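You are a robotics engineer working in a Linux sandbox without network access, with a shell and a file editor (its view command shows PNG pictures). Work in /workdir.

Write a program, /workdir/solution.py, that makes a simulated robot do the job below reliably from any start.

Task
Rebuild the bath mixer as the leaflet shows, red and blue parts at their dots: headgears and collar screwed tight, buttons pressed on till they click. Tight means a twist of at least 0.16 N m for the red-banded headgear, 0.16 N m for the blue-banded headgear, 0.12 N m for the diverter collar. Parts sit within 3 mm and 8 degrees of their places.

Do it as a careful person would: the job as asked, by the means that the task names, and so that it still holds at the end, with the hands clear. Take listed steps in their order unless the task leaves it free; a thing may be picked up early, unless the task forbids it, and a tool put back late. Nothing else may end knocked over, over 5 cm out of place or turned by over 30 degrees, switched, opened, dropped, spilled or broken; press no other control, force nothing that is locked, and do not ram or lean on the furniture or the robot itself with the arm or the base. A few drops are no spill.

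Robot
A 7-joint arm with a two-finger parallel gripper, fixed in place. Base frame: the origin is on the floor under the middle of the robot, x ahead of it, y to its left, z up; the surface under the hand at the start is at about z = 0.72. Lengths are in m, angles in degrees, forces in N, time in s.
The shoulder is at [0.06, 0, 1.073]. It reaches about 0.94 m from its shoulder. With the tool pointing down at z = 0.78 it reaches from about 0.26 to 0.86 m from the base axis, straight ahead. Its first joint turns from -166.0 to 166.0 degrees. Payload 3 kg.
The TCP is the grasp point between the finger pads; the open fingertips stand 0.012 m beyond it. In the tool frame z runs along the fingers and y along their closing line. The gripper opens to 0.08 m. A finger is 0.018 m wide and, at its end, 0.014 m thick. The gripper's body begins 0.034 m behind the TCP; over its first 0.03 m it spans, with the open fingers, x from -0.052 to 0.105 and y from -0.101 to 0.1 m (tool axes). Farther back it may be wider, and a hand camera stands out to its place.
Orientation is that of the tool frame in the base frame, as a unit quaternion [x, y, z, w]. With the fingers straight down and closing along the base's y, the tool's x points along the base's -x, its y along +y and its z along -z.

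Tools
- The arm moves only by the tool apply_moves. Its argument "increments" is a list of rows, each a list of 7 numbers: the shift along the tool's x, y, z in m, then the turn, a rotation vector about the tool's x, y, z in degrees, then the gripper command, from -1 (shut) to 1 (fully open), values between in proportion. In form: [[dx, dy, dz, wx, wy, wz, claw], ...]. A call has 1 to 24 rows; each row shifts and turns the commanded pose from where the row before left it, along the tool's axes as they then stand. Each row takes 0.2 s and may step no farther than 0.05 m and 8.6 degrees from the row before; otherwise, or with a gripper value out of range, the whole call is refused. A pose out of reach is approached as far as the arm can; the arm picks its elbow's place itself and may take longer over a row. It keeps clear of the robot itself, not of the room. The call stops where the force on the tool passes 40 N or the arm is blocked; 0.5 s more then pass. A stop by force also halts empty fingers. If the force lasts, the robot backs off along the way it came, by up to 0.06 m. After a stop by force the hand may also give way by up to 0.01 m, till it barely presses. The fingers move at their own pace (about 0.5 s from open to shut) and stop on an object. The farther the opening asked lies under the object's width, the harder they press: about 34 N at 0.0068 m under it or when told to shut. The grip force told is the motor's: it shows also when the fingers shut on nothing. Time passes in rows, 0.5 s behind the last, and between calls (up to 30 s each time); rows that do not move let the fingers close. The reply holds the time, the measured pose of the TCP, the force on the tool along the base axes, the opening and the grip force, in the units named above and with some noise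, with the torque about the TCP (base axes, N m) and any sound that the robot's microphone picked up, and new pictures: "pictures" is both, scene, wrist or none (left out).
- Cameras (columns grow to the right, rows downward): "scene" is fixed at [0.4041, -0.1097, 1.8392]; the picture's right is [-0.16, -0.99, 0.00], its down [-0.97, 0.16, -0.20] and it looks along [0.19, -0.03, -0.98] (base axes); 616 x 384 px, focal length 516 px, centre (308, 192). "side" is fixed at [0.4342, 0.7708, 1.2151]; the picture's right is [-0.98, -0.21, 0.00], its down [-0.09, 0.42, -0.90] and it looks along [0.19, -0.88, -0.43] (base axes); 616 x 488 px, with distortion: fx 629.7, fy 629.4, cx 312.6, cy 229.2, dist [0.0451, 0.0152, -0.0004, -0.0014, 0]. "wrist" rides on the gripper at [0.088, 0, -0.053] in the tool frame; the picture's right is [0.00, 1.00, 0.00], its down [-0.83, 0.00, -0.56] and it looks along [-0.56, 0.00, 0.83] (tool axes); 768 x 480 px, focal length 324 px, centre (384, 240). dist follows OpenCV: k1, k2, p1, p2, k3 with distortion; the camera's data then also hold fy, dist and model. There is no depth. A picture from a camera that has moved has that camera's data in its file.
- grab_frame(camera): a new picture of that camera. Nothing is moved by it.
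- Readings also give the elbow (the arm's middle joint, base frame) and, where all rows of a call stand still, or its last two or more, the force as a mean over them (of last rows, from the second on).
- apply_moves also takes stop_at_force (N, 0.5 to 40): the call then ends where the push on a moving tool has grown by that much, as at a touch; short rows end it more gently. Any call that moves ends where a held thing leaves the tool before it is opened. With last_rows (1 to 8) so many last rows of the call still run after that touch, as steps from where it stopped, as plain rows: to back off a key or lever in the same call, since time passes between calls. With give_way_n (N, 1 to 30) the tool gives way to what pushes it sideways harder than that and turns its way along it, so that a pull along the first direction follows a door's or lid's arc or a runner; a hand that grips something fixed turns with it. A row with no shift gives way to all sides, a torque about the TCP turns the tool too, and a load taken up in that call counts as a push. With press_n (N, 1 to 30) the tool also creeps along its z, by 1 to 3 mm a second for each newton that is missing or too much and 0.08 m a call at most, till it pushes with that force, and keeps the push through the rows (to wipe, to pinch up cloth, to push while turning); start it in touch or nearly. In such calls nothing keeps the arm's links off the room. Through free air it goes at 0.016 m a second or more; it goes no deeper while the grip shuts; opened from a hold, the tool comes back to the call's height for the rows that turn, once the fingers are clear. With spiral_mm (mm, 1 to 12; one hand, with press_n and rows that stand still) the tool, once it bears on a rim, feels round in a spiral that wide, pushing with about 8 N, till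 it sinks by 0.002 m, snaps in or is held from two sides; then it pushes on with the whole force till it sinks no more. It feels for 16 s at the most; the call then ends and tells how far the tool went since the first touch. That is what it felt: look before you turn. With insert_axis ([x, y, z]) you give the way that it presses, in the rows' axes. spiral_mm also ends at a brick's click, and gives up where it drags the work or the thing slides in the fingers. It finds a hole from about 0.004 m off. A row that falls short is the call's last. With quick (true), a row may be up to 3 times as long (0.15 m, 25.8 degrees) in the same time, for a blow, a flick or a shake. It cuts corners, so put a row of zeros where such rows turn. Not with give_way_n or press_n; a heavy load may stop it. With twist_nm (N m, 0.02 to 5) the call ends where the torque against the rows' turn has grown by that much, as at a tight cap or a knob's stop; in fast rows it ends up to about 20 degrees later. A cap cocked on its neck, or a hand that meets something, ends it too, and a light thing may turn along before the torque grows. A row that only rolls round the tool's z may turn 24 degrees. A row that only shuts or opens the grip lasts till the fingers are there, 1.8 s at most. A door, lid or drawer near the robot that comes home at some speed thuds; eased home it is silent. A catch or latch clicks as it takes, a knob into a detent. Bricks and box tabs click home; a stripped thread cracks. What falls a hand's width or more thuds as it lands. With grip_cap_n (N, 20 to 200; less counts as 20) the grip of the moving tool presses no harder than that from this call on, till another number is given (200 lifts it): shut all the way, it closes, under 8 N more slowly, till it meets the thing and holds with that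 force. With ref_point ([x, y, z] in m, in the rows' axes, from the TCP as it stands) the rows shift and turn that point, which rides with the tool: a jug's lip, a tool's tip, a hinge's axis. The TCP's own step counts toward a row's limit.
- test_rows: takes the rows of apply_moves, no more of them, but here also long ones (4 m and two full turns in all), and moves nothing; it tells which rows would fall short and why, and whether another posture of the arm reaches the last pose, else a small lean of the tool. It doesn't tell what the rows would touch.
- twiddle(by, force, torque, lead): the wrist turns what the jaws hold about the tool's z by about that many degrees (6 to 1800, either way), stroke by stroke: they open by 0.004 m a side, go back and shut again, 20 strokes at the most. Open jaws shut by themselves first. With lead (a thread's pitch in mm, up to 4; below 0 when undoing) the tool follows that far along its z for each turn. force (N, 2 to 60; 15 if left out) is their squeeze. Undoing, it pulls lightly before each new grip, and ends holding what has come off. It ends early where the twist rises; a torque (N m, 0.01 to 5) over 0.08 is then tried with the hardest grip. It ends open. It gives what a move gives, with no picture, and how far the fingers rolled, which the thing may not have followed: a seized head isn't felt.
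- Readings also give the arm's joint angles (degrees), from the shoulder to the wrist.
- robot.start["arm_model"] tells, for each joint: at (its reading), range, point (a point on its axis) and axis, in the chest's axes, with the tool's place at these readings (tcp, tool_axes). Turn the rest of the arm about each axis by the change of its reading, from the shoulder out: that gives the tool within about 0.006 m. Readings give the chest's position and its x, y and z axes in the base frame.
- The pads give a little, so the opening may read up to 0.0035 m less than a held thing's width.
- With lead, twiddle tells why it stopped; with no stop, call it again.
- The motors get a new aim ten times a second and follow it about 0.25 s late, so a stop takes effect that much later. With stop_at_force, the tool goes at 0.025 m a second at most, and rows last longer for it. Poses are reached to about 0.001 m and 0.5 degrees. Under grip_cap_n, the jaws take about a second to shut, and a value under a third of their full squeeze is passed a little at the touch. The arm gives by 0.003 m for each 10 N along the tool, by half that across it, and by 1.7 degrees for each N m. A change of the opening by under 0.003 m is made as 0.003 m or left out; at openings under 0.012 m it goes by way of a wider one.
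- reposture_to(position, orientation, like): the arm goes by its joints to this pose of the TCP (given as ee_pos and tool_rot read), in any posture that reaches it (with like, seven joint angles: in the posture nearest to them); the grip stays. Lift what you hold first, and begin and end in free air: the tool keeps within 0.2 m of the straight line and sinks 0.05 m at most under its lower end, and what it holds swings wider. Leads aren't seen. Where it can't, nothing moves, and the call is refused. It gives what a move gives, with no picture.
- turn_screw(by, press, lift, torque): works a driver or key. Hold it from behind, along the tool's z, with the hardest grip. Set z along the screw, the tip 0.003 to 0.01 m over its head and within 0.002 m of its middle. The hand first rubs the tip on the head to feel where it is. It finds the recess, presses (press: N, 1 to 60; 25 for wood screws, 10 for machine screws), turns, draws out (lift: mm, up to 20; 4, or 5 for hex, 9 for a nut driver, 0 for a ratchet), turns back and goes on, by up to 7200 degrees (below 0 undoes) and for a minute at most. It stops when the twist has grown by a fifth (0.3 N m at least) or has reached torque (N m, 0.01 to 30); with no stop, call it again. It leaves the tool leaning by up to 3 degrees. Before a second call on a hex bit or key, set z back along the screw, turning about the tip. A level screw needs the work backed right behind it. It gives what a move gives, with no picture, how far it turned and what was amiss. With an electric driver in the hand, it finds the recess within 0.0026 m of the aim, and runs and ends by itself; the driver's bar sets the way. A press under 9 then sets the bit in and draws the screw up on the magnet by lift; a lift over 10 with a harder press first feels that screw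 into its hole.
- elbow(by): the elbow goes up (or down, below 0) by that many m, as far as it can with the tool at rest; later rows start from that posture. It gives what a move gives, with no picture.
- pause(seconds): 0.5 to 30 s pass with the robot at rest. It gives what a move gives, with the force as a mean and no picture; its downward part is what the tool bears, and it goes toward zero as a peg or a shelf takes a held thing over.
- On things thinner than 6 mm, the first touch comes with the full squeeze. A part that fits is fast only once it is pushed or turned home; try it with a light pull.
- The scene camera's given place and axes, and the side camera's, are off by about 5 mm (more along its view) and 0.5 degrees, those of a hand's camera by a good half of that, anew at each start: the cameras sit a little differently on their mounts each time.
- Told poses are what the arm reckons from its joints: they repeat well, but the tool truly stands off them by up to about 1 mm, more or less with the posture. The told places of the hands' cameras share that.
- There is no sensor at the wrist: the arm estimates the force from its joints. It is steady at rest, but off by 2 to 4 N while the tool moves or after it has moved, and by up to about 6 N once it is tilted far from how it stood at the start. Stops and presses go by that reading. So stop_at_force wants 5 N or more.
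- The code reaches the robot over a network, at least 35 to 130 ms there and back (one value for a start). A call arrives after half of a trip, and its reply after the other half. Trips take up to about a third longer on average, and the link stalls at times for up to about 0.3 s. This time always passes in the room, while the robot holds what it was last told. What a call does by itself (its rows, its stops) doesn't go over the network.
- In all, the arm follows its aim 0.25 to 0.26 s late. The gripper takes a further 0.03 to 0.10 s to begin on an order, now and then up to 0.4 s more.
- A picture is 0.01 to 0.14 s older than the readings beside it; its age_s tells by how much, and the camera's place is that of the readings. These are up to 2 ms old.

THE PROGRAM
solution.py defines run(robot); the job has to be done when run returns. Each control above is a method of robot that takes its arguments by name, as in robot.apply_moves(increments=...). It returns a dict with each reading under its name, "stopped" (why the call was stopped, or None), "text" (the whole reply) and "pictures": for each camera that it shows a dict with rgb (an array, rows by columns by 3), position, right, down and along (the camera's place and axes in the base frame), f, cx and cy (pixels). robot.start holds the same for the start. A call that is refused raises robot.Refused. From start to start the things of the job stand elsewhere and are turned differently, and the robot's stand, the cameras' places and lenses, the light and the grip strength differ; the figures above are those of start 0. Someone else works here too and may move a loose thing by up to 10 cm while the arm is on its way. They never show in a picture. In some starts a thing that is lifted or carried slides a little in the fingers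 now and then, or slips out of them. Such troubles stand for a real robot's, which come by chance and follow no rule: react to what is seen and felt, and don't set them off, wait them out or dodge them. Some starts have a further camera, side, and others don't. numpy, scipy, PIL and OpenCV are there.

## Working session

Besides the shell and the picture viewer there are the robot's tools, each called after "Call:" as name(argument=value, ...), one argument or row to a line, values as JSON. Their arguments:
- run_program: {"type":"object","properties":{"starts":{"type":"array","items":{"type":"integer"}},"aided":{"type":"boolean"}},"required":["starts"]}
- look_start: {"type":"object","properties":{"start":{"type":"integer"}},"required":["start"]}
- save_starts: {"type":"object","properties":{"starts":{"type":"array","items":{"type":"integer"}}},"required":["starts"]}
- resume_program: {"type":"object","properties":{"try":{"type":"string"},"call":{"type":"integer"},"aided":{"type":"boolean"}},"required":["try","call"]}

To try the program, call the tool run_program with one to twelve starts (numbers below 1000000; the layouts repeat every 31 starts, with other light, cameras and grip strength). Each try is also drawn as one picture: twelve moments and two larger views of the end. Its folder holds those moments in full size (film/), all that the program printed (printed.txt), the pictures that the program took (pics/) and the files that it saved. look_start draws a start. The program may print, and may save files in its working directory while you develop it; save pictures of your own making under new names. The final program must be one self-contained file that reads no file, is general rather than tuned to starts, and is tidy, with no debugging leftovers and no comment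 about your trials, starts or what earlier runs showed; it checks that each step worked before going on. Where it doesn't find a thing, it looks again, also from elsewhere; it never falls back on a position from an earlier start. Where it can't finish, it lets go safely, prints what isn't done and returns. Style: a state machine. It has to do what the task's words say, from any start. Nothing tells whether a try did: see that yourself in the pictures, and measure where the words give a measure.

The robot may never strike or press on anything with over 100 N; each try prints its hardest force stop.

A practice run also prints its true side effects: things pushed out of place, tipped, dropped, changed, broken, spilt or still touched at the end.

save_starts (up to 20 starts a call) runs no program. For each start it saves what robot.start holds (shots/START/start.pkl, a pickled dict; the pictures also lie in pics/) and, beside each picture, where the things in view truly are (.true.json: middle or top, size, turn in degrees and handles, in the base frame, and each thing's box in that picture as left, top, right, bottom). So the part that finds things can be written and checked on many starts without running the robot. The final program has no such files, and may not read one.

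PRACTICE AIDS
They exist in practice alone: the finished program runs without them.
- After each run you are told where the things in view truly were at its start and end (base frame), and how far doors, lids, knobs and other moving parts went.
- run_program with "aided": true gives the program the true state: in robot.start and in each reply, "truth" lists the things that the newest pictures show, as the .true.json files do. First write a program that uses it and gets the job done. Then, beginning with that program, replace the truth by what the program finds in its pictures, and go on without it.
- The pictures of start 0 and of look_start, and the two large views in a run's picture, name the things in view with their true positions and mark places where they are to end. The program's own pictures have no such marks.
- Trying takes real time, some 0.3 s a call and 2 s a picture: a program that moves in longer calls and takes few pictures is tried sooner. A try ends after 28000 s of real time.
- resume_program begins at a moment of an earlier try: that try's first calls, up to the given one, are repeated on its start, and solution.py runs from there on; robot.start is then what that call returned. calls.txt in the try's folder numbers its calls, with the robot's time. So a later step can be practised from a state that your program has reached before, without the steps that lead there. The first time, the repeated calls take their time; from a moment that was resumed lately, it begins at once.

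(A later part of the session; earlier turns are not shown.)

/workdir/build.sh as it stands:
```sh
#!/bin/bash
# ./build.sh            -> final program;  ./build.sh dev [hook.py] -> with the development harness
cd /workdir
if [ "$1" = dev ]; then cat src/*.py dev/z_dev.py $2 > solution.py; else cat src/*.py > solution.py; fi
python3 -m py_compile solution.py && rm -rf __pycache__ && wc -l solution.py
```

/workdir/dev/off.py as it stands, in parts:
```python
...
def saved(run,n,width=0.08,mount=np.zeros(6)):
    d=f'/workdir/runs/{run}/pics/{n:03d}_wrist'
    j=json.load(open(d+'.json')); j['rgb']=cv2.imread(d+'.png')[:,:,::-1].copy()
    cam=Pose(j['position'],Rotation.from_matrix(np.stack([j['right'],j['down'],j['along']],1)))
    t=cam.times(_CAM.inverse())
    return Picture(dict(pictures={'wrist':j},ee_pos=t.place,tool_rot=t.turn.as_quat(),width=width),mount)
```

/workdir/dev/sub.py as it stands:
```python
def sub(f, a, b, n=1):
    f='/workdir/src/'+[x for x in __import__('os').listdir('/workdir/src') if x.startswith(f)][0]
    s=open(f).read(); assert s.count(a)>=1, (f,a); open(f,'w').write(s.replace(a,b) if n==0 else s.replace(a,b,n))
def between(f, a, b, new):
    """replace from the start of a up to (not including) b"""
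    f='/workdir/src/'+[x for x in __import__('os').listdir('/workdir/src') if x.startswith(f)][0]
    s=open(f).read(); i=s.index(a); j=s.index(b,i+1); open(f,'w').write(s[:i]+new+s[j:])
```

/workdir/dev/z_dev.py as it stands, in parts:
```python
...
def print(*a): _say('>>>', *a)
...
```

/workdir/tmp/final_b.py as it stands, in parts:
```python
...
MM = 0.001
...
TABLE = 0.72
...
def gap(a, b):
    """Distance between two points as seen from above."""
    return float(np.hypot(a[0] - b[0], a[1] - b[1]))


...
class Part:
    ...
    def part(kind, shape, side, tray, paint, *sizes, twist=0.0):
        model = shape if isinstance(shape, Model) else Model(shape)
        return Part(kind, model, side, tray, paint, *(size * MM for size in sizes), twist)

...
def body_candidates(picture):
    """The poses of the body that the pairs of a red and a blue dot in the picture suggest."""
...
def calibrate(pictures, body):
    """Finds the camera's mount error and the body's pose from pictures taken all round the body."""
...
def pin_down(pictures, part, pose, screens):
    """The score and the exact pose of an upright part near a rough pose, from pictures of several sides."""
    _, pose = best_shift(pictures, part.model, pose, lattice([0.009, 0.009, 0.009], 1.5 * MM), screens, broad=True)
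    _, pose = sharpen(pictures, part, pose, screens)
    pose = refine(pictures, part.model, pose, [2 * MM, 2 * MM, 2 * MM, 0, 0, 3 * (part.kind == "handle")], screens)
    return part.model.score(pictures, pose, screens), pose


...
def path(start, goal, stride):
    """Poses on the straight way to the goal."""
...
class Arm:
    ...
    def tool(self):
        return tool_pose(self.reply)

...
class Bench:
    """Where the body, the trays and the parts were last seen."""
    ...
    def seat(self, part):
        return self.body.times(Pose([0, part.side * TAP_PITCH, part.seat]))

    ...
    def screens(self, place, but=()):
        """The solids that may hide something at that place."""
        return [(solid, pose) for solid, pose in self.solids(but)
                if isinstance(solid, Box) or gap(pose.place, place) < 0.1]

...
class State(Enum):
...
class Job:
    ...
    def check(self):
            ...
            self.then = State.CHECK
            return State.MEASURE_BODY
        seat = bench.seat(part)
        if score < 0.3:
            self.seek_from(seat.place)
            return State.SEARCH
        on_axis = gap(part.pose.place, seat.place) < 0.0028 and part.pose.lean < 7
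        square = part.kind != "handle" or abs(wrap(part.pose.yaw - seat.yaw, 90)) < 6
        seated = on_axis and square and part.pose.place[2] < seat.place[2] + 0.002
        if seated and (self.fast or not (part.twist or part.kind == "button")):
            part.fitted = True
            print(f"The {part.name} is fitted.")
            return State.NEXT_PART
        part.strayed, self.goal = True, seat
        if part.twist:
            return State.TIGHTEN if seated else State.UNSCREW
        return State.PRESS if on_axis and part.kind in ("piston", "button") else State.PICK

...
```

Call:
run_program(
  starts=[124,125,126,127,128,129,130,131,132,133,134,135],
  aided=false,
)

```text
start 124: the program ran to its end; ended at 1376 s after 847 calls; force stops 0; side effects: none; picture: runs/043_start124/film.png
truly, at the start (base frame, m): bath mixer body middle [0.665, -0.084, 0.766], turned -80.0 degrees; tap jumper middle [0.58, 0.27, 0.737], turned -90.0 degrees; fibre sealing ring middle [0.58, 0.15, 0.734], turned -90.0 degrees; bell shroud middle [0.65, 0.15, 0.742], turned -90.0 degrees; crosshead handle middle [0.708, 0.268, 0.732], turned -45.0 degrees; tap jumper middle [0.58, -0.31, 0.737], turned -90.0 degrees; fibre sealing ring middle [0.58, -0.43, 0.734], turned -90.0 degrees; bell shroud middle [0.65, -0.43, 0.742], turned -90.0 degrees; crosshead handle middle [0.708, -0.312, 0.732], turned -45.0 degrees; diverter piston middle [0.716, 0.138, 0.747], turned -90.0 degrees; red-banded headgear middle [0.64, 0.27, 0.754], turned -90.0 degrees; red tap button middle [0.714, 0.198, 0.73], turned -90.0 degrees; blue-banded headgear middle [0.64, -0.31, 0.754], turned -90.0 degrees; blue tap button middle [0.714, -0.382, 0.73], turned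 -90.0 degrees; diverter collar middle [0.716, -0.442, 0.731], turned -90.0 degrees; hot tap tray middle [0.648, 0.21, 0.728], turned -90.0 degrees
truly, at the end (base frame, m): bath mixer body middle [0.665, -0.084, 0.766], turned -80.0 degrees; tap jumper middle [0.679, 0.01, 0.802], turned -123.0 degrees; fibre sealing ring middle [0.679, 0.01, 0.797], turned -108.0 degrees; bell shroud middle [0.679, 0.01, 0.813], turned -102.0 degrees; crosshead handle middle [0.679, 0.01, 0.84], turned -80.0 degrees; tap jumper middle [0.711, -0.167, 0.802], turned -70.0 degrees; fibre sealing ring middle [0.711, -0.167, 0.797], turned -89.0 degrees; bell shroud middle [0.711, -0.167, 0.813], turned -59.0 degrees; crosshead handle middle [0.711, -0.167, 0.84], turned -79.0 degrees; diverter piston middle [0.695, -0.078, 0.813], turned -101.0 degrees; red-banded headgear middle [0.679, 0.01, 0.826], turned -79.0 degrees; red tap button middle [0.679, 0.01, 0.856], turned -111.0 degrees; blue-banded headgear middle [0.711, -0.167, 0.826], turned -43.0 degrees; blue tap button middle [0.711, -0.167, 0.855], turned -70.0 degrees; diverter collar middle [0.695, -0.079, 0.809], turned -30.0 degrees; cold tap tray middle [0.645, -0.37, 0.728], turned -90.0 degrees
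The diverter piston is fitted.
The diverter collar bears a twist of 0.59 N m.
The diverter collar is fitted.
The hot jumper is fitted.
The cold jumper is fitted.
The hot ring is fitted.
The cold ring is fitted.
The hot headgear bears a twist of 0.33 N m.
The hot headgear is fitted.
The cold headgear bears a twist of 0.41 N m.
The cold headgear is fitted.
The hot shroud is fitted.
The cold shroud is fitted.
The hot handle is fitted.
The cold handle is fitted.
The hot button is fitted.
The cold button is fitted.
The mixer is rebuilt.

start 125: the program ran to its end; ended at 1318 s after 817 calls; force stops 0; side effects: none; picture: runs/043_start125/film.png
truly, at the start (base frame, m): bath mixer body middle [0.557, 0.382, 0.766], turned -43.0 degrees; tap jumper middle [0.29, 0.601, 0.737], turned -45.0 degrees; fibre sealing ring middle [0.375, 0.516, 0.734], turned -45.0 degrees; bell shroud middle [0.424, 0.566, 0.742], turned -45.0 degrees; crosshead handle middle [0.382, 0.69, 0.732], turned 0.0 degrees; tap jumper middle [0.698, 0.204, 0.737], turned -54.0 degrees; fibre sealing ring middle [0.769, 0.107, 0.734], turned -54.0 degrees; bell shroud middle [0.825, 0.148, 0.742], turned -54.0 degrees; crosshead handle middle [0.802, 0.278, 0.732], turned -9.0 degrees; diverter piston middle [0.48, 0.604, 0.747], turned -45.0 degrees; red-banded headgear middle [0.332, 0.643, 0.754], turned -45.0 degrees; red tap button middle [0.472, 0.652, 0.73], turned 153.0 degrees; blue-banded headgear middle [0.746, 0.239, 0.754], turned -54.0 degrees; blue tap button middle [0.848, 0.225, 0.73], turned -54.0 degrees; diverter collar middle [0.885, 0.178, 0.731], turned -54.0 degrees
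truly, at the end (base frame, m): bath mixer body middle [0.557, 0.381, 0.766], turned -43.0 degrees; tap jumper middle [0.512, 0.465, 0.802], turned -70.0 degrees; fibre sealing ring middle [0.512, 0.465, 0.797], turned -58.0 degrees; bell shroud middle [0.512, 0.465, 0.813], turned -59.0 degrees; crosshead handle middle [0.512, 0.465, 0.84], turned -42.0 degrees; tap jumper middle [0.644, 0.342, 0.802], turned -35.0 degrees; fibre sealing ring middle [0.643, 0.342, 0.797], turned -37.0 degrees; bell shroud middle [0.644, 0.342, 0.813], turned -37.0 degrees; crosshead handle middle [0.644, 0.342, 0.84], turned -44.0 degrees; diverter piston middle [0.578, 0.404, 0.813], turned -65.0 degrees; red-banded headgear middle [0.512, 0.465, 0.826], turned -37.0 degrees; red tap button middle [0.512, 0.465, 0.855], turned 150.0 degrees; blue-banded headgear middle [0.643, 0.342, 0.826], turned -18.0 degrees; blue tap button middle [0.643, 0.342, 0.855], turned -36.0 degrees; diverter collar middle [0.578, 0.404, 0.809], turned 26.0 degrees; cold tap tray middle [0.787, 0.193, 0.728], turned -54.0 degrees
The diverter piston is fitted.
The diverter collar bears a twist of 0.30 N m.
The diverter collar is fitted.
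The hot jumper is fitted.
The cold jumper is fitted.
The hot ring is fitted.
The cold ring is fitted.
The hot headgear bears a twist of 0.34 N m.
The hot headgear is fitted.
The cold headgear bears a twist of 0.33 N m.
The cold headgear is fitted.
The hot shroud is fitted.
The cold shroud is fitted.
The hot handle is fitted.
The cold handle is fitted.
The hot button is fitted.
The cold button is fitted.
The mixer is rebuilt.

start 126: the program ran to its end; ended at 1376 s after 871 calls; force stops 0; side effects: none; picture: runs/043_start126/film.png
truly, at the start (base frame, m): bath mixer body middle [0.635, -0.096, 0.766], turned -89.0 degrees; tap jumper middle [0.58, 0.27, 0.737], turned -90.0 degrees; fibre sealing ring middle [0.58, 0.15, 0.734], turned -90.0 degrees; bell shroud middle [0.65, 0.15, 0.742], turned -90.0 degrees; crosshead handle middle [0.708, 0.268, 0.732], turned -45.0 degrees; tap jumper middle [0.58, -0.31, 0.737], turned -90.0 degrees; fibre sealing ring middle [0.58, -0.43, 0.734], turned -90.0 degrees; bell shroud middle [0.662, -0.416, 0.742], turned 173.0 degrees; crosshead handle middle [0.708, -0.312, 0.732], turned -45.0 degrees; diverter piston middle [0.716, 0.138, 0.747], turned -90.0 degrees; red-banded headgear middle [0.64, 0.27, 0.754], turned -90.0 degrees; red tap button middle [0.714, 0.198, 0.73], turned -90.0 degrees; blue-banded headgear middle [0.64, -0.31, 0.754], turned -90.0 degrees; blue tap button middle [0.741, -0.391, 0.73], turned 26.0 degrees; diverter collar middle [0.716, -0.442, 0.731], turned -90.0 degrees; hot tap tray middle [0.648, 0.21, 0.728], turned -90.0 degrees
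truly, at the end (base frame, m): bath mixer body middle [0.634, -0.097, 0.766], turned -89.0 degrees; tap jumper middle [0.664, -0.007, 0.802], turned -119.0 degrees; fibre sealing ring middle [0.664, -0.007, 0.797], turned -108.0 degrees; bell shroud middle [0.664, -0.007, 0.813], turned -100.0 degrees; crosshead handle middle [0.663, -0.007, 0.84], turned -90.0 degrees; tap jumper middle [0.667, -0.186, 0.802], turned -79.0 degrees; fibre sealing ring middle [0.666, -0.187, 0.797], turned -68.0 degrees; bell shroud middle [0.667, -0.186, 0.813], turned -165.0 degrees; crosshead handle middle [0.666, -0.187, 0.84], turned -180.0 degrees; diverter piston middle [0.665, -0.097, 0.813], turned -110.0 degrees; red-banded headgear middle [0.664, -0.007, 0.826], turned -79.0 degrees; red tap button middle [0.664, -0.007, 0.855], turned -109.0 degrees; blue-banded headgear middle [0.666, -0.187, 0.826], turned -63.0 degrees; blue tap button middle [0.666, -0.187, 0.855], turned 7.0 degrees; diverter collar middle [0.665, -0.097, 0.809], turned -28.0 degrees; cold tap tray middle [0.645, -0.37, 0.728], turned -90.0 degrees
The diverter piston is fitted.
The diverter collar bears a twist of 0.57 N m.
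The diverter collar is fitted.
The hot jumper is fitted.
The cold jumper is fitted.
The hot ring is fitted.
The cold ring is fitted.
The hot headgear bears a twist of 0.30 N m.
The hot headgear is fitted.
The cold headgear bears a twist of 0.27 N m.
The cold headgear is fitted.
The hot shroud is fitted.
The cold shroud is fitted.
The hot handle is fitted.
The cold handle is fitted.
The hot button is fitted.
The cold button is fitted.
The mixer is rebuilt.

start 127: the program ran to its end; ended at 1241 s after 797 calls; force stops 1, the hardest at 40 N; side effects: none; picture: runs/043_start127/film.png
truly, at the start (base frame, m): bath mixer body middle [0.614, -0.027, 0.766], turned -90.0 degrees; tap jumper middle [0.58, 0.32, 0.737], turned -90.0 degrees; fibre sealing ring middle [0.58, 0.2, 0.734], turned -90.0 degrees; bell shroud middle [0.65, 0.2, 0.742], turned -90.0 degrees; crosshead handle middle [0.708, 0.318, 0.732], turned -45.0 degrees; tap jumper middle [0.58, -0.26, 0.737], turned -90.0 degrees; fibre sealing ring middle [0.58, -0.38, 0.734], turned -90.0 degrees; bell shroud middle [0.65, -0.38, 0.742], turned -90.0 degrees; crosshead handle middle [0.708, -0.262, 0.732], turned -45.0 degrees; diverter piston middle [0.716, 0.188, 0.747], turned -90.0 degrees; red-banded headgear middle [0.64, 0.32, 0.754], turned -90.0 degrees; red tap button middle [0.714, 0.248, 0.73], turned -90.0 degrees; blue-banded headgear middle [0.64, -0.26, 0.754], turned -90.0 degrees; blue tap button middle [0.714, -0.332, 0.73], turned -90.0 degrees; diverter collar middle [0.716, -0.392, 0.731], turned -90.0 degrees; cold tap tray middle [0.648, -0.32, 0.728], turned -90.0 degrees
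truly, at the end (base frame, m): bath mixer body middle [0.616, -0.027, 0.766], turned -90.0 degrees; tap jumper middle [0.648, 0.062, 0.802], turned -111.0 degrees; fibre sealing ring middle [0.648, 0.063, 0.797], turned -100.0 degrees; bell shroud middle [0.647, 0.062, 0.813], turned -101.0 degrees; crosshead handle middle [0.647, 0.063, 0.84], turned -1.0 degrees; tap jumper middle [0.647, -0.117, 0.802], turned -70.0 degrees; fibre sealing ring middle [0.647, -0.117, 0.797], turned -71.0 degrees; bell shroud middle [0.647, -0.117, 0.813], turned -72.0 degrees; crosshead handle middle [0.646, -0.117, 0.84], turned -91.0 degrees; diverter piston middle [0.647, -0.027, 0.813], turned -120.0 degrees; red-banded headgear middle [0.647, 0.063, 0.826], turned -84.0 degrees; red tap button middle [0.647, 0.063, 0.855], turned -102.0 degrees; blue-banded headgear middle [0.646, -0.117, 0.826], turned -52.0 degrees; blue tap button middle [0.646, -0.117, 0.855], turned -70.0 degrees; diverter collar middle [0.646, -0.027, 0.809], turned -51.0 degrees; cold tap tray middle [0.648, -0.32, 0.728], turned -90.0 degrees
The diverter piston is fitted.
The diverter collar bears a twist of 0.37 N m.
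The diverter collar is fitted.
The hot jumper is fitted.
The cold jumper is fitted.
The hot ring is fitted.
The cold ring is fitted.
The hot headgear bears a twist of 0.32 N m.
The hot headgear is fitted.
The cold headgear bears a twist of 0.48 N m.
The cold headgear is fitted.
The hot shroud is fitted.
The cold shroud is fitted.
The hot handle is fitted.
The cold handle is fitted.
The hot button is fitted.
The cold button is fitted.
The mixer is rebuilt.

start 128: the program ran to its end; ended at 1295 s after 837 calls; force stops 0; side effects: none; picture: runs/043_start128/film.png
truly, at the start (base frame, m): bath mixer body middle [0.427, 0.505, 0.766], turned -46.0 degrees; tap jumper middle [0.149, 0.742, 0.737], turned -45.0 degrees; fibre sealing ring middle [0.233, 0.658, 0.734], turned -45.0 degrees; bell shroud middle [0.263, 0.723, 0.742], turned 138.0 degrees; crosshead handle middle [0.241, 0.832, 0.732], turned 0.0 degrees; tap jumper middle [0.559, 0.332, 0.737], turned -45.0 degrees; fibre sealing ring middle [0.644, 0.247, 0.734], turned -45.0 degrees; bell shroud middle [0.693, 0.297, 0.742], turned -45.0 degrees; crosshead handle middle [0.651, 0.421, 0.732], turned 0.0 degrees; diverter piston middle [0.338, 0.745, 0.747], turned -45.0 degrees; red-banded headgear middle [0.191, 0.785, 0.754], turned -45.0 degrees; red tap button middle [0.312, 0.769, 0.73], turned -97.0 degrees; blue-banded headgear middle [0.601, 0.375, 0.754], turned -45.0 degrees; blue tap button middle [0.704, 0.376, 0.73], turned -45.0 degrees; diverter collar middle [0.748, 0.335, 0.731], turned -45.0 degrees
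truly, at the end (base frame, m): bath mixer body middle [0.427, 0.505, 0.766], turned -46.0 degrees; tap jumper middle [0.387, 0.591, 0.802], turned -71.0 degrees; fibre sealing ring middle [0.386, 0.591, 0.797], turned -62.0 degrees; bell shroud middle [0.387, 0.591, 0.813], turned 122.0 degrees; crosshead handle middle [0.386, 0.591, 0.84], turned 45.0 degrees; tap jumper middle [0.511, 0.462, 0.802], turned -46.0 degrees; fibre sealing ring middle [0.512, 0.463, 0.797], turned -20.0 degrees; bell shroud middle [0.512, 0.463, 0.813], turned -31.0 degrees; crosshead handle middle [0.512, 0.463, 0.84], turned 44.0 degrees; diverter piston middle [0.449, 0.527, 0.813], turned -62.0 degrees; red-banded headgear middle [0.386, 0.591, 0.826], turned -41.0 degrees; red tap button middle [0.386, 0.591, 0.855], turned -126.0 degrees; blue-banded headgear middle [0.512, 0.462, 0.826], turned 13.0 degrees; blue tap button middle [0.512, 0.462, 0.855], turned -30.0 degrees; diverter collar middle [0.449, 0.527, 0.809], turned 29.0 degrees; cold tap tray middle [0.649, 0.338, 0.728], turned -45.0 degrees
The diverter piston is fitted.
The diverter collar bears a twist of 0.34 N m.
The diverter collar is fitted.
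The hot jumper is fitted.
The cold jumper is fitted.
The hot ring is fitted.
The cold ring is fitted.
The hot headgear bears a twist of 0.43 N m.
The hot headgear is fitted.
The cold headgear bears a twist of 0.43 N m.
The cold headgear is fitted.
The hot shroud is fitted.
The cold shroud is fitted.
The hot handle is fitted.
The cold handle is fitted.
The hot button is fitted.
The cold button is fitted.
The mixer is rebuilt.

start 129: the program ran to its end; ended at 1302 s after 848 calls; force stops 0; side effects: none; picture: runs/043_start129/film.png
truly, at the start (base frame, m): bath mixer body middle [0.489, 0.5, 0.766], turned -43.0 degrees; tap jumper middle [0.182, 0.713, 0.737], turned -48.0 degrees; fibre sealing ring middle [0.263, 0.624, 0.734], turned -48.0 degrees; bell shroud middle [0.315, 0.671, 0.742], turned -48.0 degrees; crosshead handle middle [0.278, 0.798, 0.732], turned -3.0 degrees; tap jumper middle [0.594, 0.297, 0.737], turned -45.0 degrees; fibre sealing ring middle [0.679, 0.212, 0.734], turned -45.0 degrees; bell shroud middle [0.728, 0.261, 0.742], turned -45.0 degrees; crosshead handle middle [0.686, 0.386, 0.732], turned 0.0 degrees; diverter piston middle [0.372, 0.707, 0.747], turned -48.0 degrees; red-banded headgear middle [0.227, 0.753, 0.754], turned -48.0 degrees; red tap button middle [0.33, 0.75, 0.73], turned -48.0 degrees; blue-banded headgear middle [0.636, 0.339, 0.754], turned -45.0 degrees; blue tap button middle [0.74, 0.341, 0.73], turned -45.0 degrees; diverter collar middle [0.784, 0.3, 0.731], turned -45.0 degrees
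truly, at the end (base frame, m): bath mixer body middle [0.487, 0.499, 0.766], turned -43.0 degrees; tap jumper middle [0.442, 0.583, 0.802], turned -70.0 degrees; fibre sealing ring middle [0.442, 0.584, 0.797], turned -61.0 degrees; bell shroud middle [0.442, 0.584, 0.813], turned -61.0 degrees; crosshead handle middle [0.442, 0.583, 0.84], turned 47.0 degrees; tap jumper middle [0.573, 0.461, 0.802], turned -28.0 degrees; fibre sealing ring middle [0.574, 0.461, 0.797], turned -88.0 degrees; bell shroud middle [0.573, 0.461, 0.813], turned -23.0 degrees; crosshead handle middle [0.573, 0.461, 0.84], turned -45.0 degrees; diverter piston middle [0.508, 0.522, 0.815], turned -62.0 degrees; red-banded headgear middle [0.442, 0.583, 0.826], turned -42.0 degrees; red tap button middle [0.442, 0.583, 0.855], turned -62.0 degrees; blue-banded headgear middle [0.574, 0.461, 0.826], turned -10.0 degrees; blue tap button middle [0.573, 0.461, 0.856], turned -37.0 degrees; diverter collar middle [0.508, 0.522, 0.809], turned 22.0 degrees; cold tap tray middle [0.685, 0.302, 0.728], turned -45.0 degrees
The diverter piston is fitted.
The diverter collar bears a twist of 0.31 N m.
The diverter collar is fitted.
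The hot jumper is fitted.
The cold jumper is fitted.
The hot ring is fitted.
The cold ring is fitted.
The hot headgear bears a twist of 0.47 N m.
The hot headgear is fitted.
The cold headgear bears a twist of 0.31 N m.
The cold headgear is fitted.
The hot shroud is fitted.
The cold shroud is fitted.
The hot handle is fitted.
The cold handle is fitted.
The hot button is fitted.
The cold button is fitted.
The mixer is rebuilt.

start 130: the program ran to its end; ended at 1287 s after 829 calls; force stops 1, the hardest at 40 N; side effects: none; picture: runs/043_start130/film.png
truly, at the start (base frame, m): bath mixer body middle [0.485, 0.44, 0.766], turned -35.0 degrees; tap jumper middle [0.219, 0.672, 0.737], turned -45.0 degrees; fibre sealing ring middle [0.304, 0.587, 0.734], turned -45.0 degrees; bell shroud middle [0.354, 0.636, 0.742], turned -45.0 degrees; crosshead handle middle [0.311, 0.761, 0.732], turned 0.0 degrees; tap jumper middle [0.629, 0.262, 0.737], turned -45.0 degrees; fibre sealing ring middle [0.714, 0.177, 0.734], turned -45.0 degrees; bell shroud middle [0.764, 0.226, 0.742], turned -45.0 degrees; crosshead handle middle [0.721, 0.351, 0.732], turned 0.0 degrees; diverter piston middle [0.409, 0.675, 0.747], turned -45.0 degrees; red-banded headgear middle [0.262, 0.714, 0.754], turned -45.0 degrees; red tap button middle [0.365, 0.716, 0.73], turned -45.0 degrees; blue-banded headgear middle [0.672, 0.304, 0.754], turned -45.0 degrees; blue tap button middle [0.775, 0.305, 0.73], turned -45.0 degrees; diverter collar middle [0.819, 0.264, 0.731], turned -45.0 degrees
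truly, at the end (base frame, m): bath mixer body middle [0.485, 0.441, 0.766], turned -35.0 degrees; tap jumper middle [0.428, 0.517, 0.802], turned -69.0 degrees; fibre sealing ring middle [0.429, 0.517, 0.797], turned -60.0 degrees; bell shroud middle [0.429, 0.517, 0.813], turned -59.0 degrees; crosshead handle middle [0.428, 0.517, 0.84], turned -34.0 degrees; tap jumper middle [0.577, 0.415, 0.802], turned -30.0 degrees; fibre sealing ring middle [0.577, 0.415, 0.797], turned -20.0 degrees; bell shroud middle [0.577, 0.415, 0.813], turned -28.0 degrees; crosshead handle middle [0.576, 0.415, 0.84], turned -36.0 degrees; diverter piston middle [0.502, 0.466, 0.813], turned -58.0 degrees; red-banded headgear middle [0.428, 0.517, 0.826], turned -31.0 degrees; red tap button middle [0.428, 0.517, 0.856], turned -60.0 degrees; blue-banded headgear middle [0.576, 0.415, 0.826], turned -11.0 degrees; blue tap button middle [0.576, 0.415, 0.855], turned -30.0 degrees; diverter collar middle [0.502, 0.466, 0.809], turned 31.0 degrees; cold tap tray middle [0.719, 0.265, 0.728], turned -45.0 degrees
The diverter piston is fitted.
The diverter collar bears a twist of 0.31 N m.
The diverter collar is fitted.
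The hot jumper is fitted.
The cold jumper is fitted.
The hot ring is fitted.
The cold ring is fitted.
The hot headgear bears a twist of 0.41 N m.
The hot headgear is fitted.
The cold headgear bears a twist of 0.51 N m.
The cold headgear is fitted.
The hot shroud is fitted.
The cold shroud is fitted.
The hot handle is fitted.
The cold handle is fitted.
The hot button is fitted.
The cold button is fitted.
The mixer is rebuilt.

start 131: the program ran to its end; ended at 1324 s after 846 calls; force stops 0; side effects: none; picture: runs/043_start131/film.png
truly, at the start (base frame, m): bath mixer body middle [0.633, -0.113, 0.766], turned -92.0 degrees; tap jumper middle [0.58, 0.22, 0.737], turned -90.0 degrees; fibre sealing ring middle [0.58, 0.1, 0.734], turned -90.0 degrees; bell shroud middle [0.65, 0.1, 0.742], turned -90.0 degrees; crosshead handle middle [0.708, 0.218, 0.732], turned -45.0 degrees; tap jumper middle [0.58, -0.36, 0.737], turned -90.0 degrees; fibre sealing ring middle [0.58, -0.48, 0.734], turned -90.0 degrees; bell shroud middle [0.65, -0.48, 0.742], turned -90.0 degrees; crosshead handle middle [0.708, -0.362, 0.732], turned -45.0 degrees; diverter piston middle [0.716, 0.088, 0.747], turned -90.0 degrees; red-banded headgear middle [0.64, 0.22, 0.754], turned -90.0 degrees; red tap button middle [0.739, 0.137, 0.73], turned -112.0 degrees; blue-banded headgear middle [0.64, -0.36, 0.754], turned -90.0 degrees; blue tap button middle [0.714, -0.432, 0.73], turned -90.0 degrees; diverter collar middle [0.716, -0.492, 0.731], turned -90.0 degrees; hot tap tray middle [0.648, 0.16, 0.728], turned -90.0 degrees
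truly, at the end (base frame, m): bath mixer body middle [0.632, -0.112, 0.766], turned -91.0 degrees; tap jumper middle [0.665, -0.023, 0.802], turned -98.0 degrees; fibre sealing ring middle [0.665, -0.023, 0.797], turned -102.0 degrees; bell shroud middle [0.665, -0.022, 0.813], turned -72.0 degrees; crosshead handle middle [0.665, -0.022, 0.84], turned -2.0 degrees; tap jumper middle [0.661, -0.202, 0.802], turned -73.0 degrees; fibre sealing ring middle [0.661, -0.203, 0.797], turned -72.0 degrees; bell shroud middle [0.66, -0.203, 0.813], turned -71.0 degrees; crosshead handle middle [0.661, -0.202, 0.84], turned -93.0 degrees; diverter piston middle [0.663, -0.112, 0.813], turned -112.0 degrees; red-banded headgear middle [0.665, -0.023, 0.826], turned -79.0 degrees; red tap button middle [0.665, -0.023, 0.855], turned -114.0 degrees; blue-banded headgear middle [0.661, -0.203, 0.826], turned -54.0 degrees; blue tap button middle [0.661, -0.203, 0.855], turned -73.0 degrees; diverter collar middle [0.663, -0.113, 0.809], turned -31.0 degrees; cold tap tray middle [0.645, -0.42, 0.728], turned -90.0 degrees
The diverter piston is fitted.
The diverter collar bears a twist of 0.39 N m.
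The diverter collar is fitted.
The hot jumper is fitted.
The cold jumper is fitted.
The hot ring is fitted.
The cold ring is fitted.
The hot headgear bears a twist of 0.44 N m.
The hot headgear is fitted.
The cold headgear bears a twist of 0.58 N m.
The cold headgear is fitted.
The hot shroud is fitted.
The cold shroud is fitted.
The hot handle is fitted.
The cold handle is fitted.
The hot button is fitted.
The cold button is fitted.
The mixer is rebuilt.

start 132: the program ran to its end; ended at 1297 s after 849 calls; force stops 0; side effects: none; picture: runs/043_start132/film.png
truly, at the start (base frame, m): bath mixer body middle [0.624, -0.044, 0.766], turned -89.0 degrees; tap jumper middle [0.58, 0.32, 0.737], turned -90.0 degrees; fibre sealing ring middle [0.58, 0.2, 0.734], turned -90.0 degrees; bell shroud middle [0.654, 0.215, 0.742], turned 147.0 degrees; crosshead handle middle [0.708, 0.318, 0.732], turned -45.0 degrees; tap jumper middle [0.58, -0.26, 0.737], turned -90.0 degrees; fibre sealing ring middle [0.58, -0.38, 0.734], turned -90.0 degrees; bell shroud middle [0.65, -0.38, 0.742], turned -90.0 degrees; crosshead handle middle [0.708, -0.262, 0.732], turned -45.0 degrees; diverter piston middle [0.716, 0.188, 0.747], turned -90.0 degrees; red-banded headgear middle [0.64, 0.32, 0.754], turned -90.0 degrees; red tap button middle [0.733, 0.245, 0.73], turned -73.0 degrees; blue-banded headgear middle [0.64, -0.26, 0.754], turned -90.0 degrees; blue tap button middle [0.714, -0.332, 0.73], turned -90.0 degrees; diverter collar middle [0.716, -0.392, 0.731], turned -90.0 degrees; hot tap tray middle [0.648, 0.26, 0.728], turned -90.0 degrees
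truly, at the end (base frame, m): bath mixer body middle [0.624, -0.045, 0.766], turned -90.0 degrees; tap jumper middle [0.655, 0.045, 0.802], turned -120.0 degrees; fibre sealing ring middle [0.654, 0.045, 0.797], turned -109.0 degrees; bell shroud middle [0.654, 0.045, 0.813], turned 136.0 degrees; crosshead handle middle [0.654, 0.045, 0.84], turned 0.0 degrees; tap jumper middle [0.656, -0.135, 0.802], turned -62.0 degrees; fibre sealing ring middle [0.655, -0.135, 0.797], turned -70.0 degrees; bell shroud middle [0.655, -0.135, 0.813], turned -70.0 degrees; crosshead handle middle [0.655, -0.135, 0.84], turned -89.0 degrees; diverter piston middle [0.655, -0.044, 0.813], turned -120.0 degrees; red-banded headgear middle [0.654, 0.045, 0.826], turned -91.0 degrees; red tap button middle [0.654, 0.046, 0.856], turned -73.0 degrees; blue-banded headgear middle [0.655, -0.135, 0.826], turned -41.0 degrees; blue tap button middle [0.655, -0.135, 0.855], turned -80.0 degrees; diverter collar middle [0.655, -0.045, 0.809], turned -38.0 degrees; cold tap tray middle [0.648, -0.32, 0.728], turned -90.0 degrees
The diverter piston is fitted.
The diverter collar bears a twist of 0.28 N m.
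The diverter collar is fitted.
The hot jumper is fitted.
The cold jumper is fitted.
The hot ring is fitted.
The cold ring is fitted.
The hot headgear bears a twist of 0.41 N m.
The hot headgear is fitted.
The cold headgear bears a twist of 0.30 N m.
The cold headgear is fitted.
The hot shroud is fitted.
The cold shroud is fitted.
The hot handle is fitted.
The cold handle is fitted.
The hot button is fitted.
The cold button is fitted.
The mixer is rebuilt.

start 133: the program ran to its end; ended at 1305 s after 835 calls; force stops 0; side effects: none; picture: runs/043_start133/film.png
truly, at the start (base frame, m): bath mixer body middle [0.626, -0.031, 0.766], turned -97.0 degrees; tap jumper middle [0.58, 0.32, 0.737], turned -90.0 degrees; fibre sealing ring middle [0.58, 0.2, 0.734], turned -90.0 degrees; bell shroud middle [0.658, 0.228, 0.742], turned 24.0 degrees; crosshead handle middle [0.708, 0.318, 0.732], turned -45.0 degrees; tap jumper middle [0.58, -0.26, 0.737], turned -90.0 degrees; fibre sealing ring middle [0.58, -0.38, 0.734], turned -90.0 degrees; bell shroud middle [0.65, -0.38, 0.742], turned -90.0 degrees; crosshead handle middle [0.708, -0.262, 0.732], turned -45.0 degrees; diverter piston middle [0.716, 0.188, 0.747], turned -90.0 degrees; red-banded headgear middle [0.64, 0.32, 0.754], turned -90.0 degrees; red tap button middle [0.742, 0.232, 0.73], turned -155.0 degrees; blue-banded headgear middle [0.64, -0.26, 0.754], turned -90.0 degrees; blue tap button middle [0.727, -0.336, 0.73], turned 13.0 degrees; diverter collar middle [0.716, -0.392, 0.731], turned -90.0 degrees
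truly, at the end (base frame, m): bath mixer body middle [0.626, -0.03, 0.766], turned -97.0 degrees; tap jumper middle [0.667, 0.055, 0.802], turned -117.0 degrees; fibre sealing ring middle [0.667, 0.056, 0.797], turned -107.0 degrees; bell shroud middle [0.668, 0.056, 0.813], turned 8.0 degrees; crosshead handle middle [0.667, 0.056, 0.84], turned -5.0 degrees; tap jumper middle [0.646, -0.123, 0.802], turned -67.0 degrees; fibre sealing ring middle [0.646, -0.123, 0.797], turned -67.0 degrees; bell shroud middle [0.646, -0.124, 0.813], turned -68.0 degrees; crosshead handle middle [0.645, -0.123, 0.84], turned -97.0 degrees; diverter piston middle [0.656, -0.034, 0.813], turned -106.0 degrees; red-banded headgear middle [0.667, 0.055, 0.826], turned -91.0 degrees; red tap button middle [0.667, 0.055, 0.855], turned -153.0 degrees; blue-banded headgear middle [0.645, -0.123, 0.826], turned -59.0 degrees; blue tap button middle [0.646, -0.123, 0.856], turned 14.0 degrees; diverter collar middle [0.656, -0.034, 0.809], turned -58.0 degrees; cold tap tray middle [0.648, -0.32, 0.728], turned -90.0 degrees
The diverter piston is fitted.
The diverter collar bears a twist of 0.36 N m.
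The diverter collar is fitted.
The hot jumper is fitted.
The cold jumper is fitted.
The hot ring is fitted.
The cold ring is fitted.
The hot headgear bears a twist of 0.44 N m.
The hot headgear is fitted.
The cold headgear bears a twist of 0.49 N m.
The cold headgear is fitted.
The hot shroud is fitted.
The cold shroud is fitted.
The hot handle is fitted.
The cold handle is fitted.
The hot button is fitted.
The cold button is fitted.
The mixer is rebuilt.

start 134: the program ran to its end; ended at 1406 s after 891 calls; force stops 1, the hardest at 59 N; side effects: none; picture: runs/043_start134/film.png
truly, at the start (base frame, m): bath mixer body middle [0.595, 0.426, 0.766], turned -41.0 degrees; tap jumper middle [0.29, 0.601, 0.737], turned -45.0 degrees; fibre sealing ring middle [0.375, 0.516, 0.734], turned -45.0 degrees; bell shroud middle [0.424, 0.566, 0.742], turned -45.0 degrees; crosshead handle middle [0.382, 0.69, 0.732], turned 0.0 degrees; tap jumper middle [0.7, 0.191, 0.737], turned -45.0 degrees; fibre sealing ring middle [0.785, 0.106, 0.734], turned -45.0 degrees; bell shroud middle [0.834, 0.155, 0.742], turned -45.0 degrees; crosshead handle middle [0.792, 0.28, 0.732], turned 0.0 degrees; diverter piston middle [0.48, 0.604, 0.747], turned -45.0 degrees; red-banded headgear middle [0.332, 0.643, 0.754], turned -45.0 degrees; red tap button middle [0.436, 0.645, 0.73], turned -45.0 degrees; blue-banded headgear middle [0.743, 0.233, 0.754], turned -45.0 degrees; blue tap button middle [0.875, 0.242, 0.73], turned 71.0 degrees; diverter collar middle [0.89, 0.194, 0.731], turned -45.0 degrees; hot tap tray middle [0.381, 0.607, 0.728], turned -45.0 degrees
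truly, at the end (base frame, m): bath mixer body middle [0.596, 0.426, 0.766], turned -41.0 degrees; tap jumper middle [0.549, 0.508, 0.802], turned -66.0 degrees; fibre sealing ring middle [0.548, 0.508, 0.797], turned -56.0 degrees; bell shroud middle [0.548, 0.507, 0.813], turned -56.0 degrees; crosshead handle middle [0.548, 0.508, 0.84], turned -40.0 degrees; tap jumper middle [0.684, 0.391, 0.802], turned -26.0 degrees; fibre sealing ring middle [0.685, 0.391, 0.797], turned -25.0 degrees; bell shroud middle [0.685, 0.39, 0.813], turned -25.0 degrees; crosshead handle middle [0.685, 0.391, 0.84], turned -39.0 degrees; diverter piston middle [0.616, 0.449, 0.813], turned -77.0 degrees; red-banded headgear middle [0.548, 0.508, 0.826], turned -36.0 degrees; red tap button middle [0.548, 0.508, 0.855], turned -56.0 degrees; blue-banded headgear middle [0.685, 0.391, 0.826], turned 4.0 degrees; blue tap button middle [0.684, 0.39, 0.856], turned 51.0 degrees; diverter collar middle [0.616, 0.449, 0.809], turned -45.0 degrees; cold tap tray middle [0.79, 0.196, 0.728], turned -45.0 degrees
The diverter piston is fitted.
The diverter collar bears a twist of 0.39 N m.
The diverter collar is fitted.
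The hot jumper is fitted.
The cold jumper is fitted.
The hot ring is fitted.
The cold ring is fitted.
The hot headgear bears a twist of 0.32 N m.
The hot headgear is fitted.
The cold headgear bears a twist of 0.36 N m.
The cold headgear is fitted.
The hot shroud is fitted.
The cold shroud is fitted.
The hot handle is fitted.
The cold handle is fitted.
The hot button is fitted.
The cold button is fitted.
The mixer is rebuilt.

start 135: the program ran to its end; ended at 1349 s after 854 calls; force stops 1, the hardest at 40 N; side effects: none; picture: runs/043_start135/film.png
truly, at the start (base frame, m): bath mixer body middle [0.493, 0.44, 0.766], turned -38.0 degrees; tap jumper middle [0.221, 0.698, 0.737], turned -52.0 degrees; fibre sealing ring middle [0.295, 0.604, 0.734], turned -52.0 degrees; bell shroud middle [0.35, 0.647, 0.742], turned -52.0 degrees; crosshead handle middle [0.324, 0.775, 0.732], turned -7.0 degrees; tap jumper middle [0.629, 0.261, 0.737], turned -45.0 degrees; fibre sealing ring middle [0.714, 0.177, 0.734], turned -45.0 degrees; bell shroud middle [0.764, 0.226, 0.742], turned -45.0 degrees; crosshead handle middle [0.721, 0.351, 0.732], turned 0.0 degrees; diverter piston middle [0.41, 0.678, 0.747], turned -52.0 degrees; red-banded headgear middle [0.269, 0.735, 0.754], turned -52.0 degrees; red tap button middle [0.385, 0.718, 0.73], turned 94.0 degrees; blue-banded headgear middle [0.672, 0.304, 0.754], turned -45.0 degrees; blue tap button middle [0.775, 0.305, 0.73], turned -45.0 degrees; diverter collar middle [0.819, 0.264, 0.731], turned -45.0 degrees
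truly, at the end (base frame, m): bath mixer body middle [0.492, 0.44, 0.766], turned -38.0 degrees; tap jumper middle [0.44, 0.521, 0.802], turned -76.0 degrees; fibre sealing ring middle [0.44, 0.521, 0.797], turned -70.0 degrees; bell shroud middle [0.44, 0.52, 0.813], turned -71.0 degrees; crosshead handle middle [0.439, 0.52, 0.84], turned 52.0 degrees; tap jumper middle [0.582, 0.41, 0.802], turned -19.0 degrees; fibre sealing ring middle [0.582, 0.41, 0.797], turned -13.0 degrees; bell shroud middle [0.582, 0.41, 0.813], turned -28.0 degrees; crosshead handle middle [0.582, 0.41, 0.84], turned -38.0 degrees; diverter piston middle [0.511, 0.465, 0.813], turned -68.0 degrees; red-banded headgear middle [0.44, 0.52, 0.826], turned -46.0 degrees; red tap button middle [0.44, 0.52, 0.855], turned 88.0 degrees; blue-banded headgear middle [0.582, 0.409, 0.826], turned -9.0 degrees; blue tap button middle [0.582, 0.409, 0.855], turned -23.0 degrees; diverter collar middle [0.511, 0.465, 0.809], turned 27.0 degrees; cold tap tray middle [0.719, 0.265, 0.728], turned -45.0 degrees
The diverter piston is fitted.
The diverter collar bears a twist of 0.52 N m.
The diverter collar is fitted.
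The hot jumper is fitted.
The cold jumper is fitted.
The hot ring is fitted.
The cold ring is fitted.
The hot headgear bears a twist of 0.45 N m.
The hot headgear is fitted.
The cold headgear bears a twist of 0.56 N m.
The cold headgear is fitted.
The hot shroud is fitted.
The cold shroud is fitted.
The hot handle is fitted.
The cold handle is fitted.
The hot button is fitted.
The cold button is fitted.
The mixer is rebuilt.
```

```bash
cd /workdir; cat dev/off.py | head -30; ls runs/043_start129/pics | head -50 | tr '\n' ' '; echo; sed -n 40,75p runs/043_start129/calls.txt | tr '\n' ';'; echo; sed -n 40,75p runs/043_start134/calls.txt | tr '\n' ';'
```

```text
from lib import *
import json
# a Picture from a saved wrist picture of an unaided run
_CAM=Pose([0.0877,0,-0.0524],Rotation.from_matrix(np.stack([[0,1,0],[-0.8269,0,-0.5623],[-0.5623,0,0.8269]],1)))
def saved(run,n,width=0.08,mount=np.zeros(6)):
    d=f'/workdir/runs/{run}/pics/{n:03d}_wrist'
    j=json.load(open(d+'.json')); j['rgb']=cv2.imread(d+'.png')[:,:,::-1].copy()
    cam=Pose(j['position'],Rotation.from_matrix(np.stack([j['right'],j['down'],j['along']],1)))
    t=cam.times(_CAM.inverse())
    return Picture(dict(pictures={'wrist':j},ee_pos=t.place,tool_rot=t.turn.as_quat(),width=width),mount)
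000_scene.json 000_scene.png 000_side.json 000_side.png 000_wrist.json 000_wrist.png 002_wrist.json 002_wrist.png 005_wrist.json 005_wrist.png 007_wrist.json 007_wrist.png 010_wrist.json 010_wrist.png 013_wrist.json 013_wrist.png 015_wrist.json 015_wrist.png 017_wrist.json 017_wrist.png 020_wrist.json 020_wrist.png 022_wrist.json 022_wrist.png 024_wrist.json 024_wrist.png 027_wrist.json 027_wrist.png 029_wrist.json 029_wrist.png 033_wrist.json 033_wrist.png 037_wrist.json 037_wrist.png 040_wrist.json 040_wrist.png 042_wrist.json 042_wrist.png 051_wrist.json 051_wrist.png 053_wrist.json 053_wrist.png 058_wrist.json 058_wrist.png 061_wrist.json 061_wrist.png 084_wrist.json 084_wrist.png 087_wrist.json 087_wrist.png 
40 60.6 s apply_moves;41 61.4 s apply_moves;42 62.6 s apply_moves;43 63.4 s apply_moves;44 65.9 s apply_moves;45 67.4 s apply_moves;46 69.3 s apply_moves;47 70.1 s apply_moves;48 71.8 s apply_moves;49 72.5 s apply_moves;50 73.4 s apply_moves;51 74.1 s apply_moves;52 74.9 s apply_moves;53 77.7 s apply_moves;54 78.5 s apply_moves;55 80.4 s apply_moves;56 82.4 s apply_moves;57 83.9 s apply_moves;58 85.1 s apply_moves;59 85.8 s apply_moves;60 87.2 s apply_moves;61 88.9 s apply_moves;62 89.9 s apply_moves;63 91.0 s apply_moves;64 93.2 s apply_moves;65 97.6 s apply_moves;66 99.0 s apply_moves;67 101.8 s apply_moves;68 102.5 s apply_moves;69 104.1 s apply_moves;70 104.8 s apply_moves;71 106.4 s apply_moves;72 107.1 s apply_moves;73 119.4 s apply_moves;74 120.7 s apply_moves;75 122.8 s apply_moves;
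40 62.2 s apply_moves;41 63.0 s apply_moves;42 64.7 s apply_moves;43 65.4 s apply_moves;44 66.5 s apply_moves;45 67.2 s apply_moves;46 69.8 s apply_moves;47 70.6 s apply_moves;48 72.5 s apply_moves;49 74.5 s apply_moves;50 76.1 s apply_moves;51 77.0 s apply_moves;52 77.8 s apply_moves;53 78.8 s apply_moves;54 80.6 s apply_moves;55 81.6 s apply_moves;56 82.8 s apply_moves;57 84.9 s apply_moves;58 89.2 s apply_moves;59 90.6 s apply_moves;60 93.5 s apply_moves;61 94.3 s apply_moves;62 95.8 s apply_moves;63 96.6 s apply_moves;64 98.2 s apply_moves;65 99.0 s apply_moves;66 112.2 s apply_moves;67 113.5 s apply_moves;68 115.7 s apply_moves;69 120.0 s apply_moves;70 121.6 s apply_moves;71 122.5 s apply_moves;72 123.3 s apply_moves;73 124.8 s apply_moves;74 125.6 s apply_moves;75 127.2 s apply_moves;
```

View /workdir/runs/043_start129/film.png

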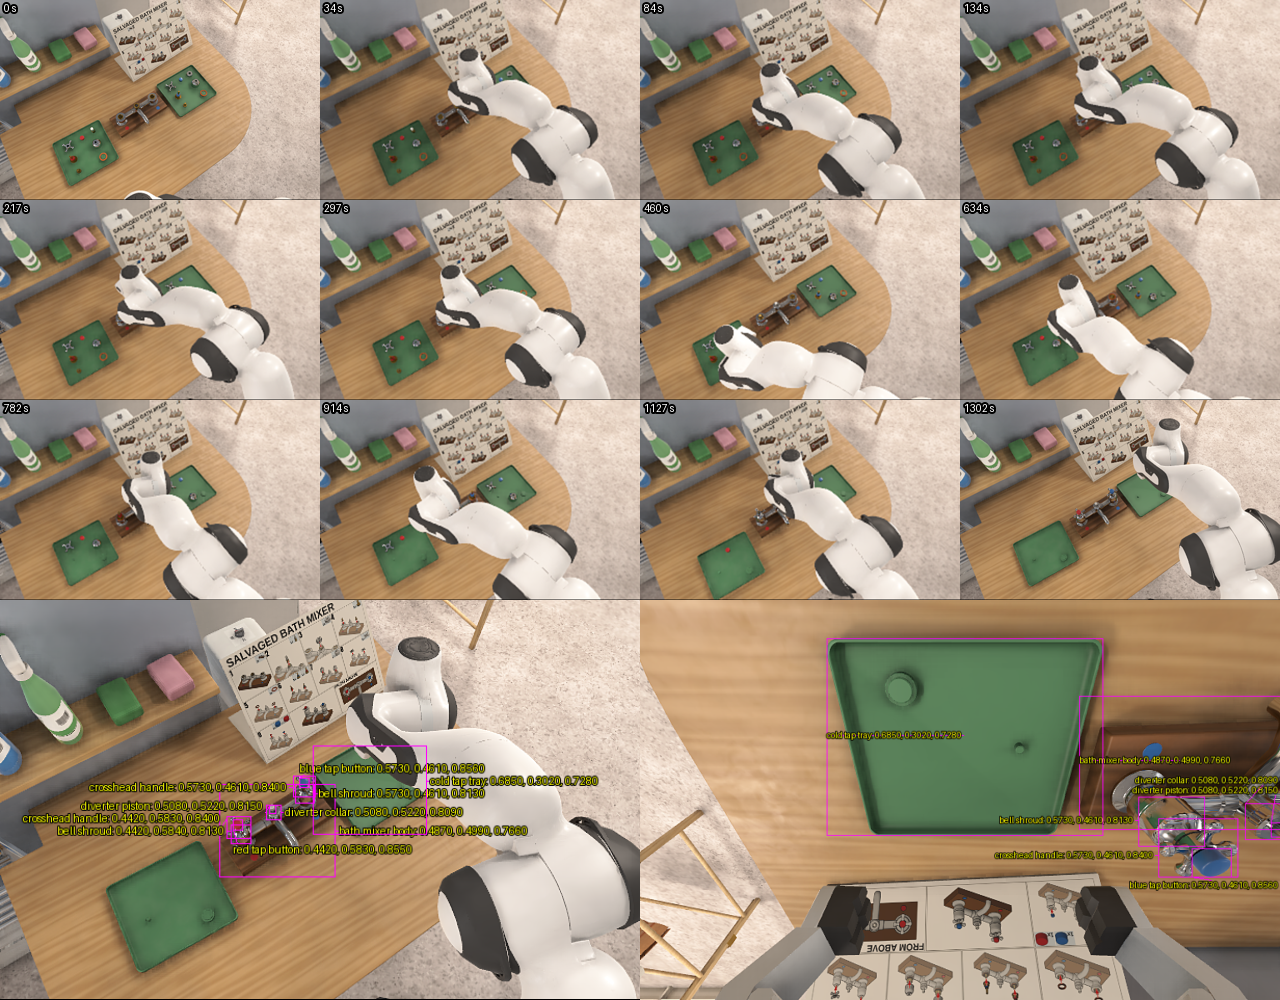

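```bash
cd /workdir && ./py - <<'EOF'
from off import *
run='043_start129'
ns=sorted(int(os.path.basename(p)[:3]) for p in glob.glob(f'runs/{run}/pics/*_wrist.png'))
print(ns[:48])
calls={int(l.split()[0]):float(l.split()[1]) for l in open(f'runs/{run}/calls.txt') if l[0].isdigit()}
ps=[saved(run,n) for n in ns[2:11]]
body=next(body_candidates(ps[0]))
mount,body=calibrate(ps,body); print(mount*1000,body.place,body.yaw)
b=Bench(); b.body=body; part=b.parts[0]
for k in range(11,len(ns)-2):
    v=[saved(run,n,mount=mount) for n in ns[k:k+3]]
    if all(gap(p.tool.place,body.place)<0.006 for p in v) and np.ptp([p.tool.place[2] for p in v])<0.002:
        if ns[k]>100: b.parts[1].fitted=True
        s,pose=pin_down(v,part,b.seat(part),b.screens(body.place,[part]))
        print(ns[k:k+3],round(s,2),round((pose.place[2]-TABLE)*1000,1))
    if k>45: break
EOF
```

```text
[0, 2, 5, 7, 10, 13, 15, 17, 20, 22, 24, 27, 29, 33, 37, 40, 42, 51, 53, 58, 61, 84, 87, 89, 98, 100, 103, 106, 110, 112, 114, 125, 127, 132, 134, 248, 250, 252, 255, 258, 261, 263, 269, 272, 276, 278, 286, 288]Traceback (most recent call last):
  File "<stdin>", line 7, in <module>
StopIteration
```

```bash
cd /workdir && ./py - <<'EOF'
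from off import *
run='043_start129'
ns=sorted(int(os.path.basename(p)[:3]) for p in glob.glob(f'runs/{run}/pics/*_wrist.png'))
V={n:saved(run,n) for n in ns[:60]}
ps=[V[n] for n in ns[3:12]]
body=next(body_candidates(ps[0]))
mount,body=calibrate(ps,body); print(mount*1000,body.place,body.yaw)
b=Bench(); b.body=body; part=b.parts[0]
for k in range(12,45):
    v=[saved(run,n,mount=mount) for n in ns[k:k+3]]
    if all(gap(p.tool.place,body.place)<0.006 for p in v) and np.ptp([p.tool.place[2] for p in v])<0.002:
        if ns[k]>150: b.parts[1].fitted=True
        s,pose=pin_down(v,part,b.seat(part),b.screens(body.place,[part]))
        print(ns[k:k+3],round(s,2),round((pose.place[2]-TABLE)*1000,1))
EOF
```

```text
[-5.4201 -2.8777  1.1241  1.3499  0.8277  0.2053] [0.509  0.5226 0.7199] 46.91904533408794
[84, 87, 89] 0.52 72.3
[87, 89, 98] 0.5 72.5
[89, 98, 100] 0.51 72.3
[98, 100, 103] 0.52 71.6
[248, 250, 252] 0.68 71.6
```

```bash
cd /workdir && ./py - <<'EOF'
from sub import *
sub('g','''        seated = on_axis and square and part.pose.place[2] < seat.place[2] + 0.002
''','''        slack = 1.2 * MM if part.kind == "piston" and self.visits[State.PRESS] < 5 else 2 * MM
        seated = on_axis and square and part.pose.place[2] < seat.place[2] + slack
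''')
EOF
awk 'length>120' src/*.py; ./build.sh; cp solution.py tmp/final_c.py; rm -rf tmp/src_final_c; cp -r src tmp/src_final_c; md5sum solution.py; diff tmp/final_b.py solution.py
```

```text
1766 solution.py
86658363f2512d321a773a9a22f8ddb0  solution.py
1742c1742,1743
<         seated = on_axis and square and part.pose.place[2] < seat.place[2] + 0.002
---
>         slack = 1.2 * MM if part.kind == "piston" and self.visits[State.PRESS] < 5 else 2 * MM
>         seated = on_axis and square and part.pose.place[2] < seat.place[2] + slack
```

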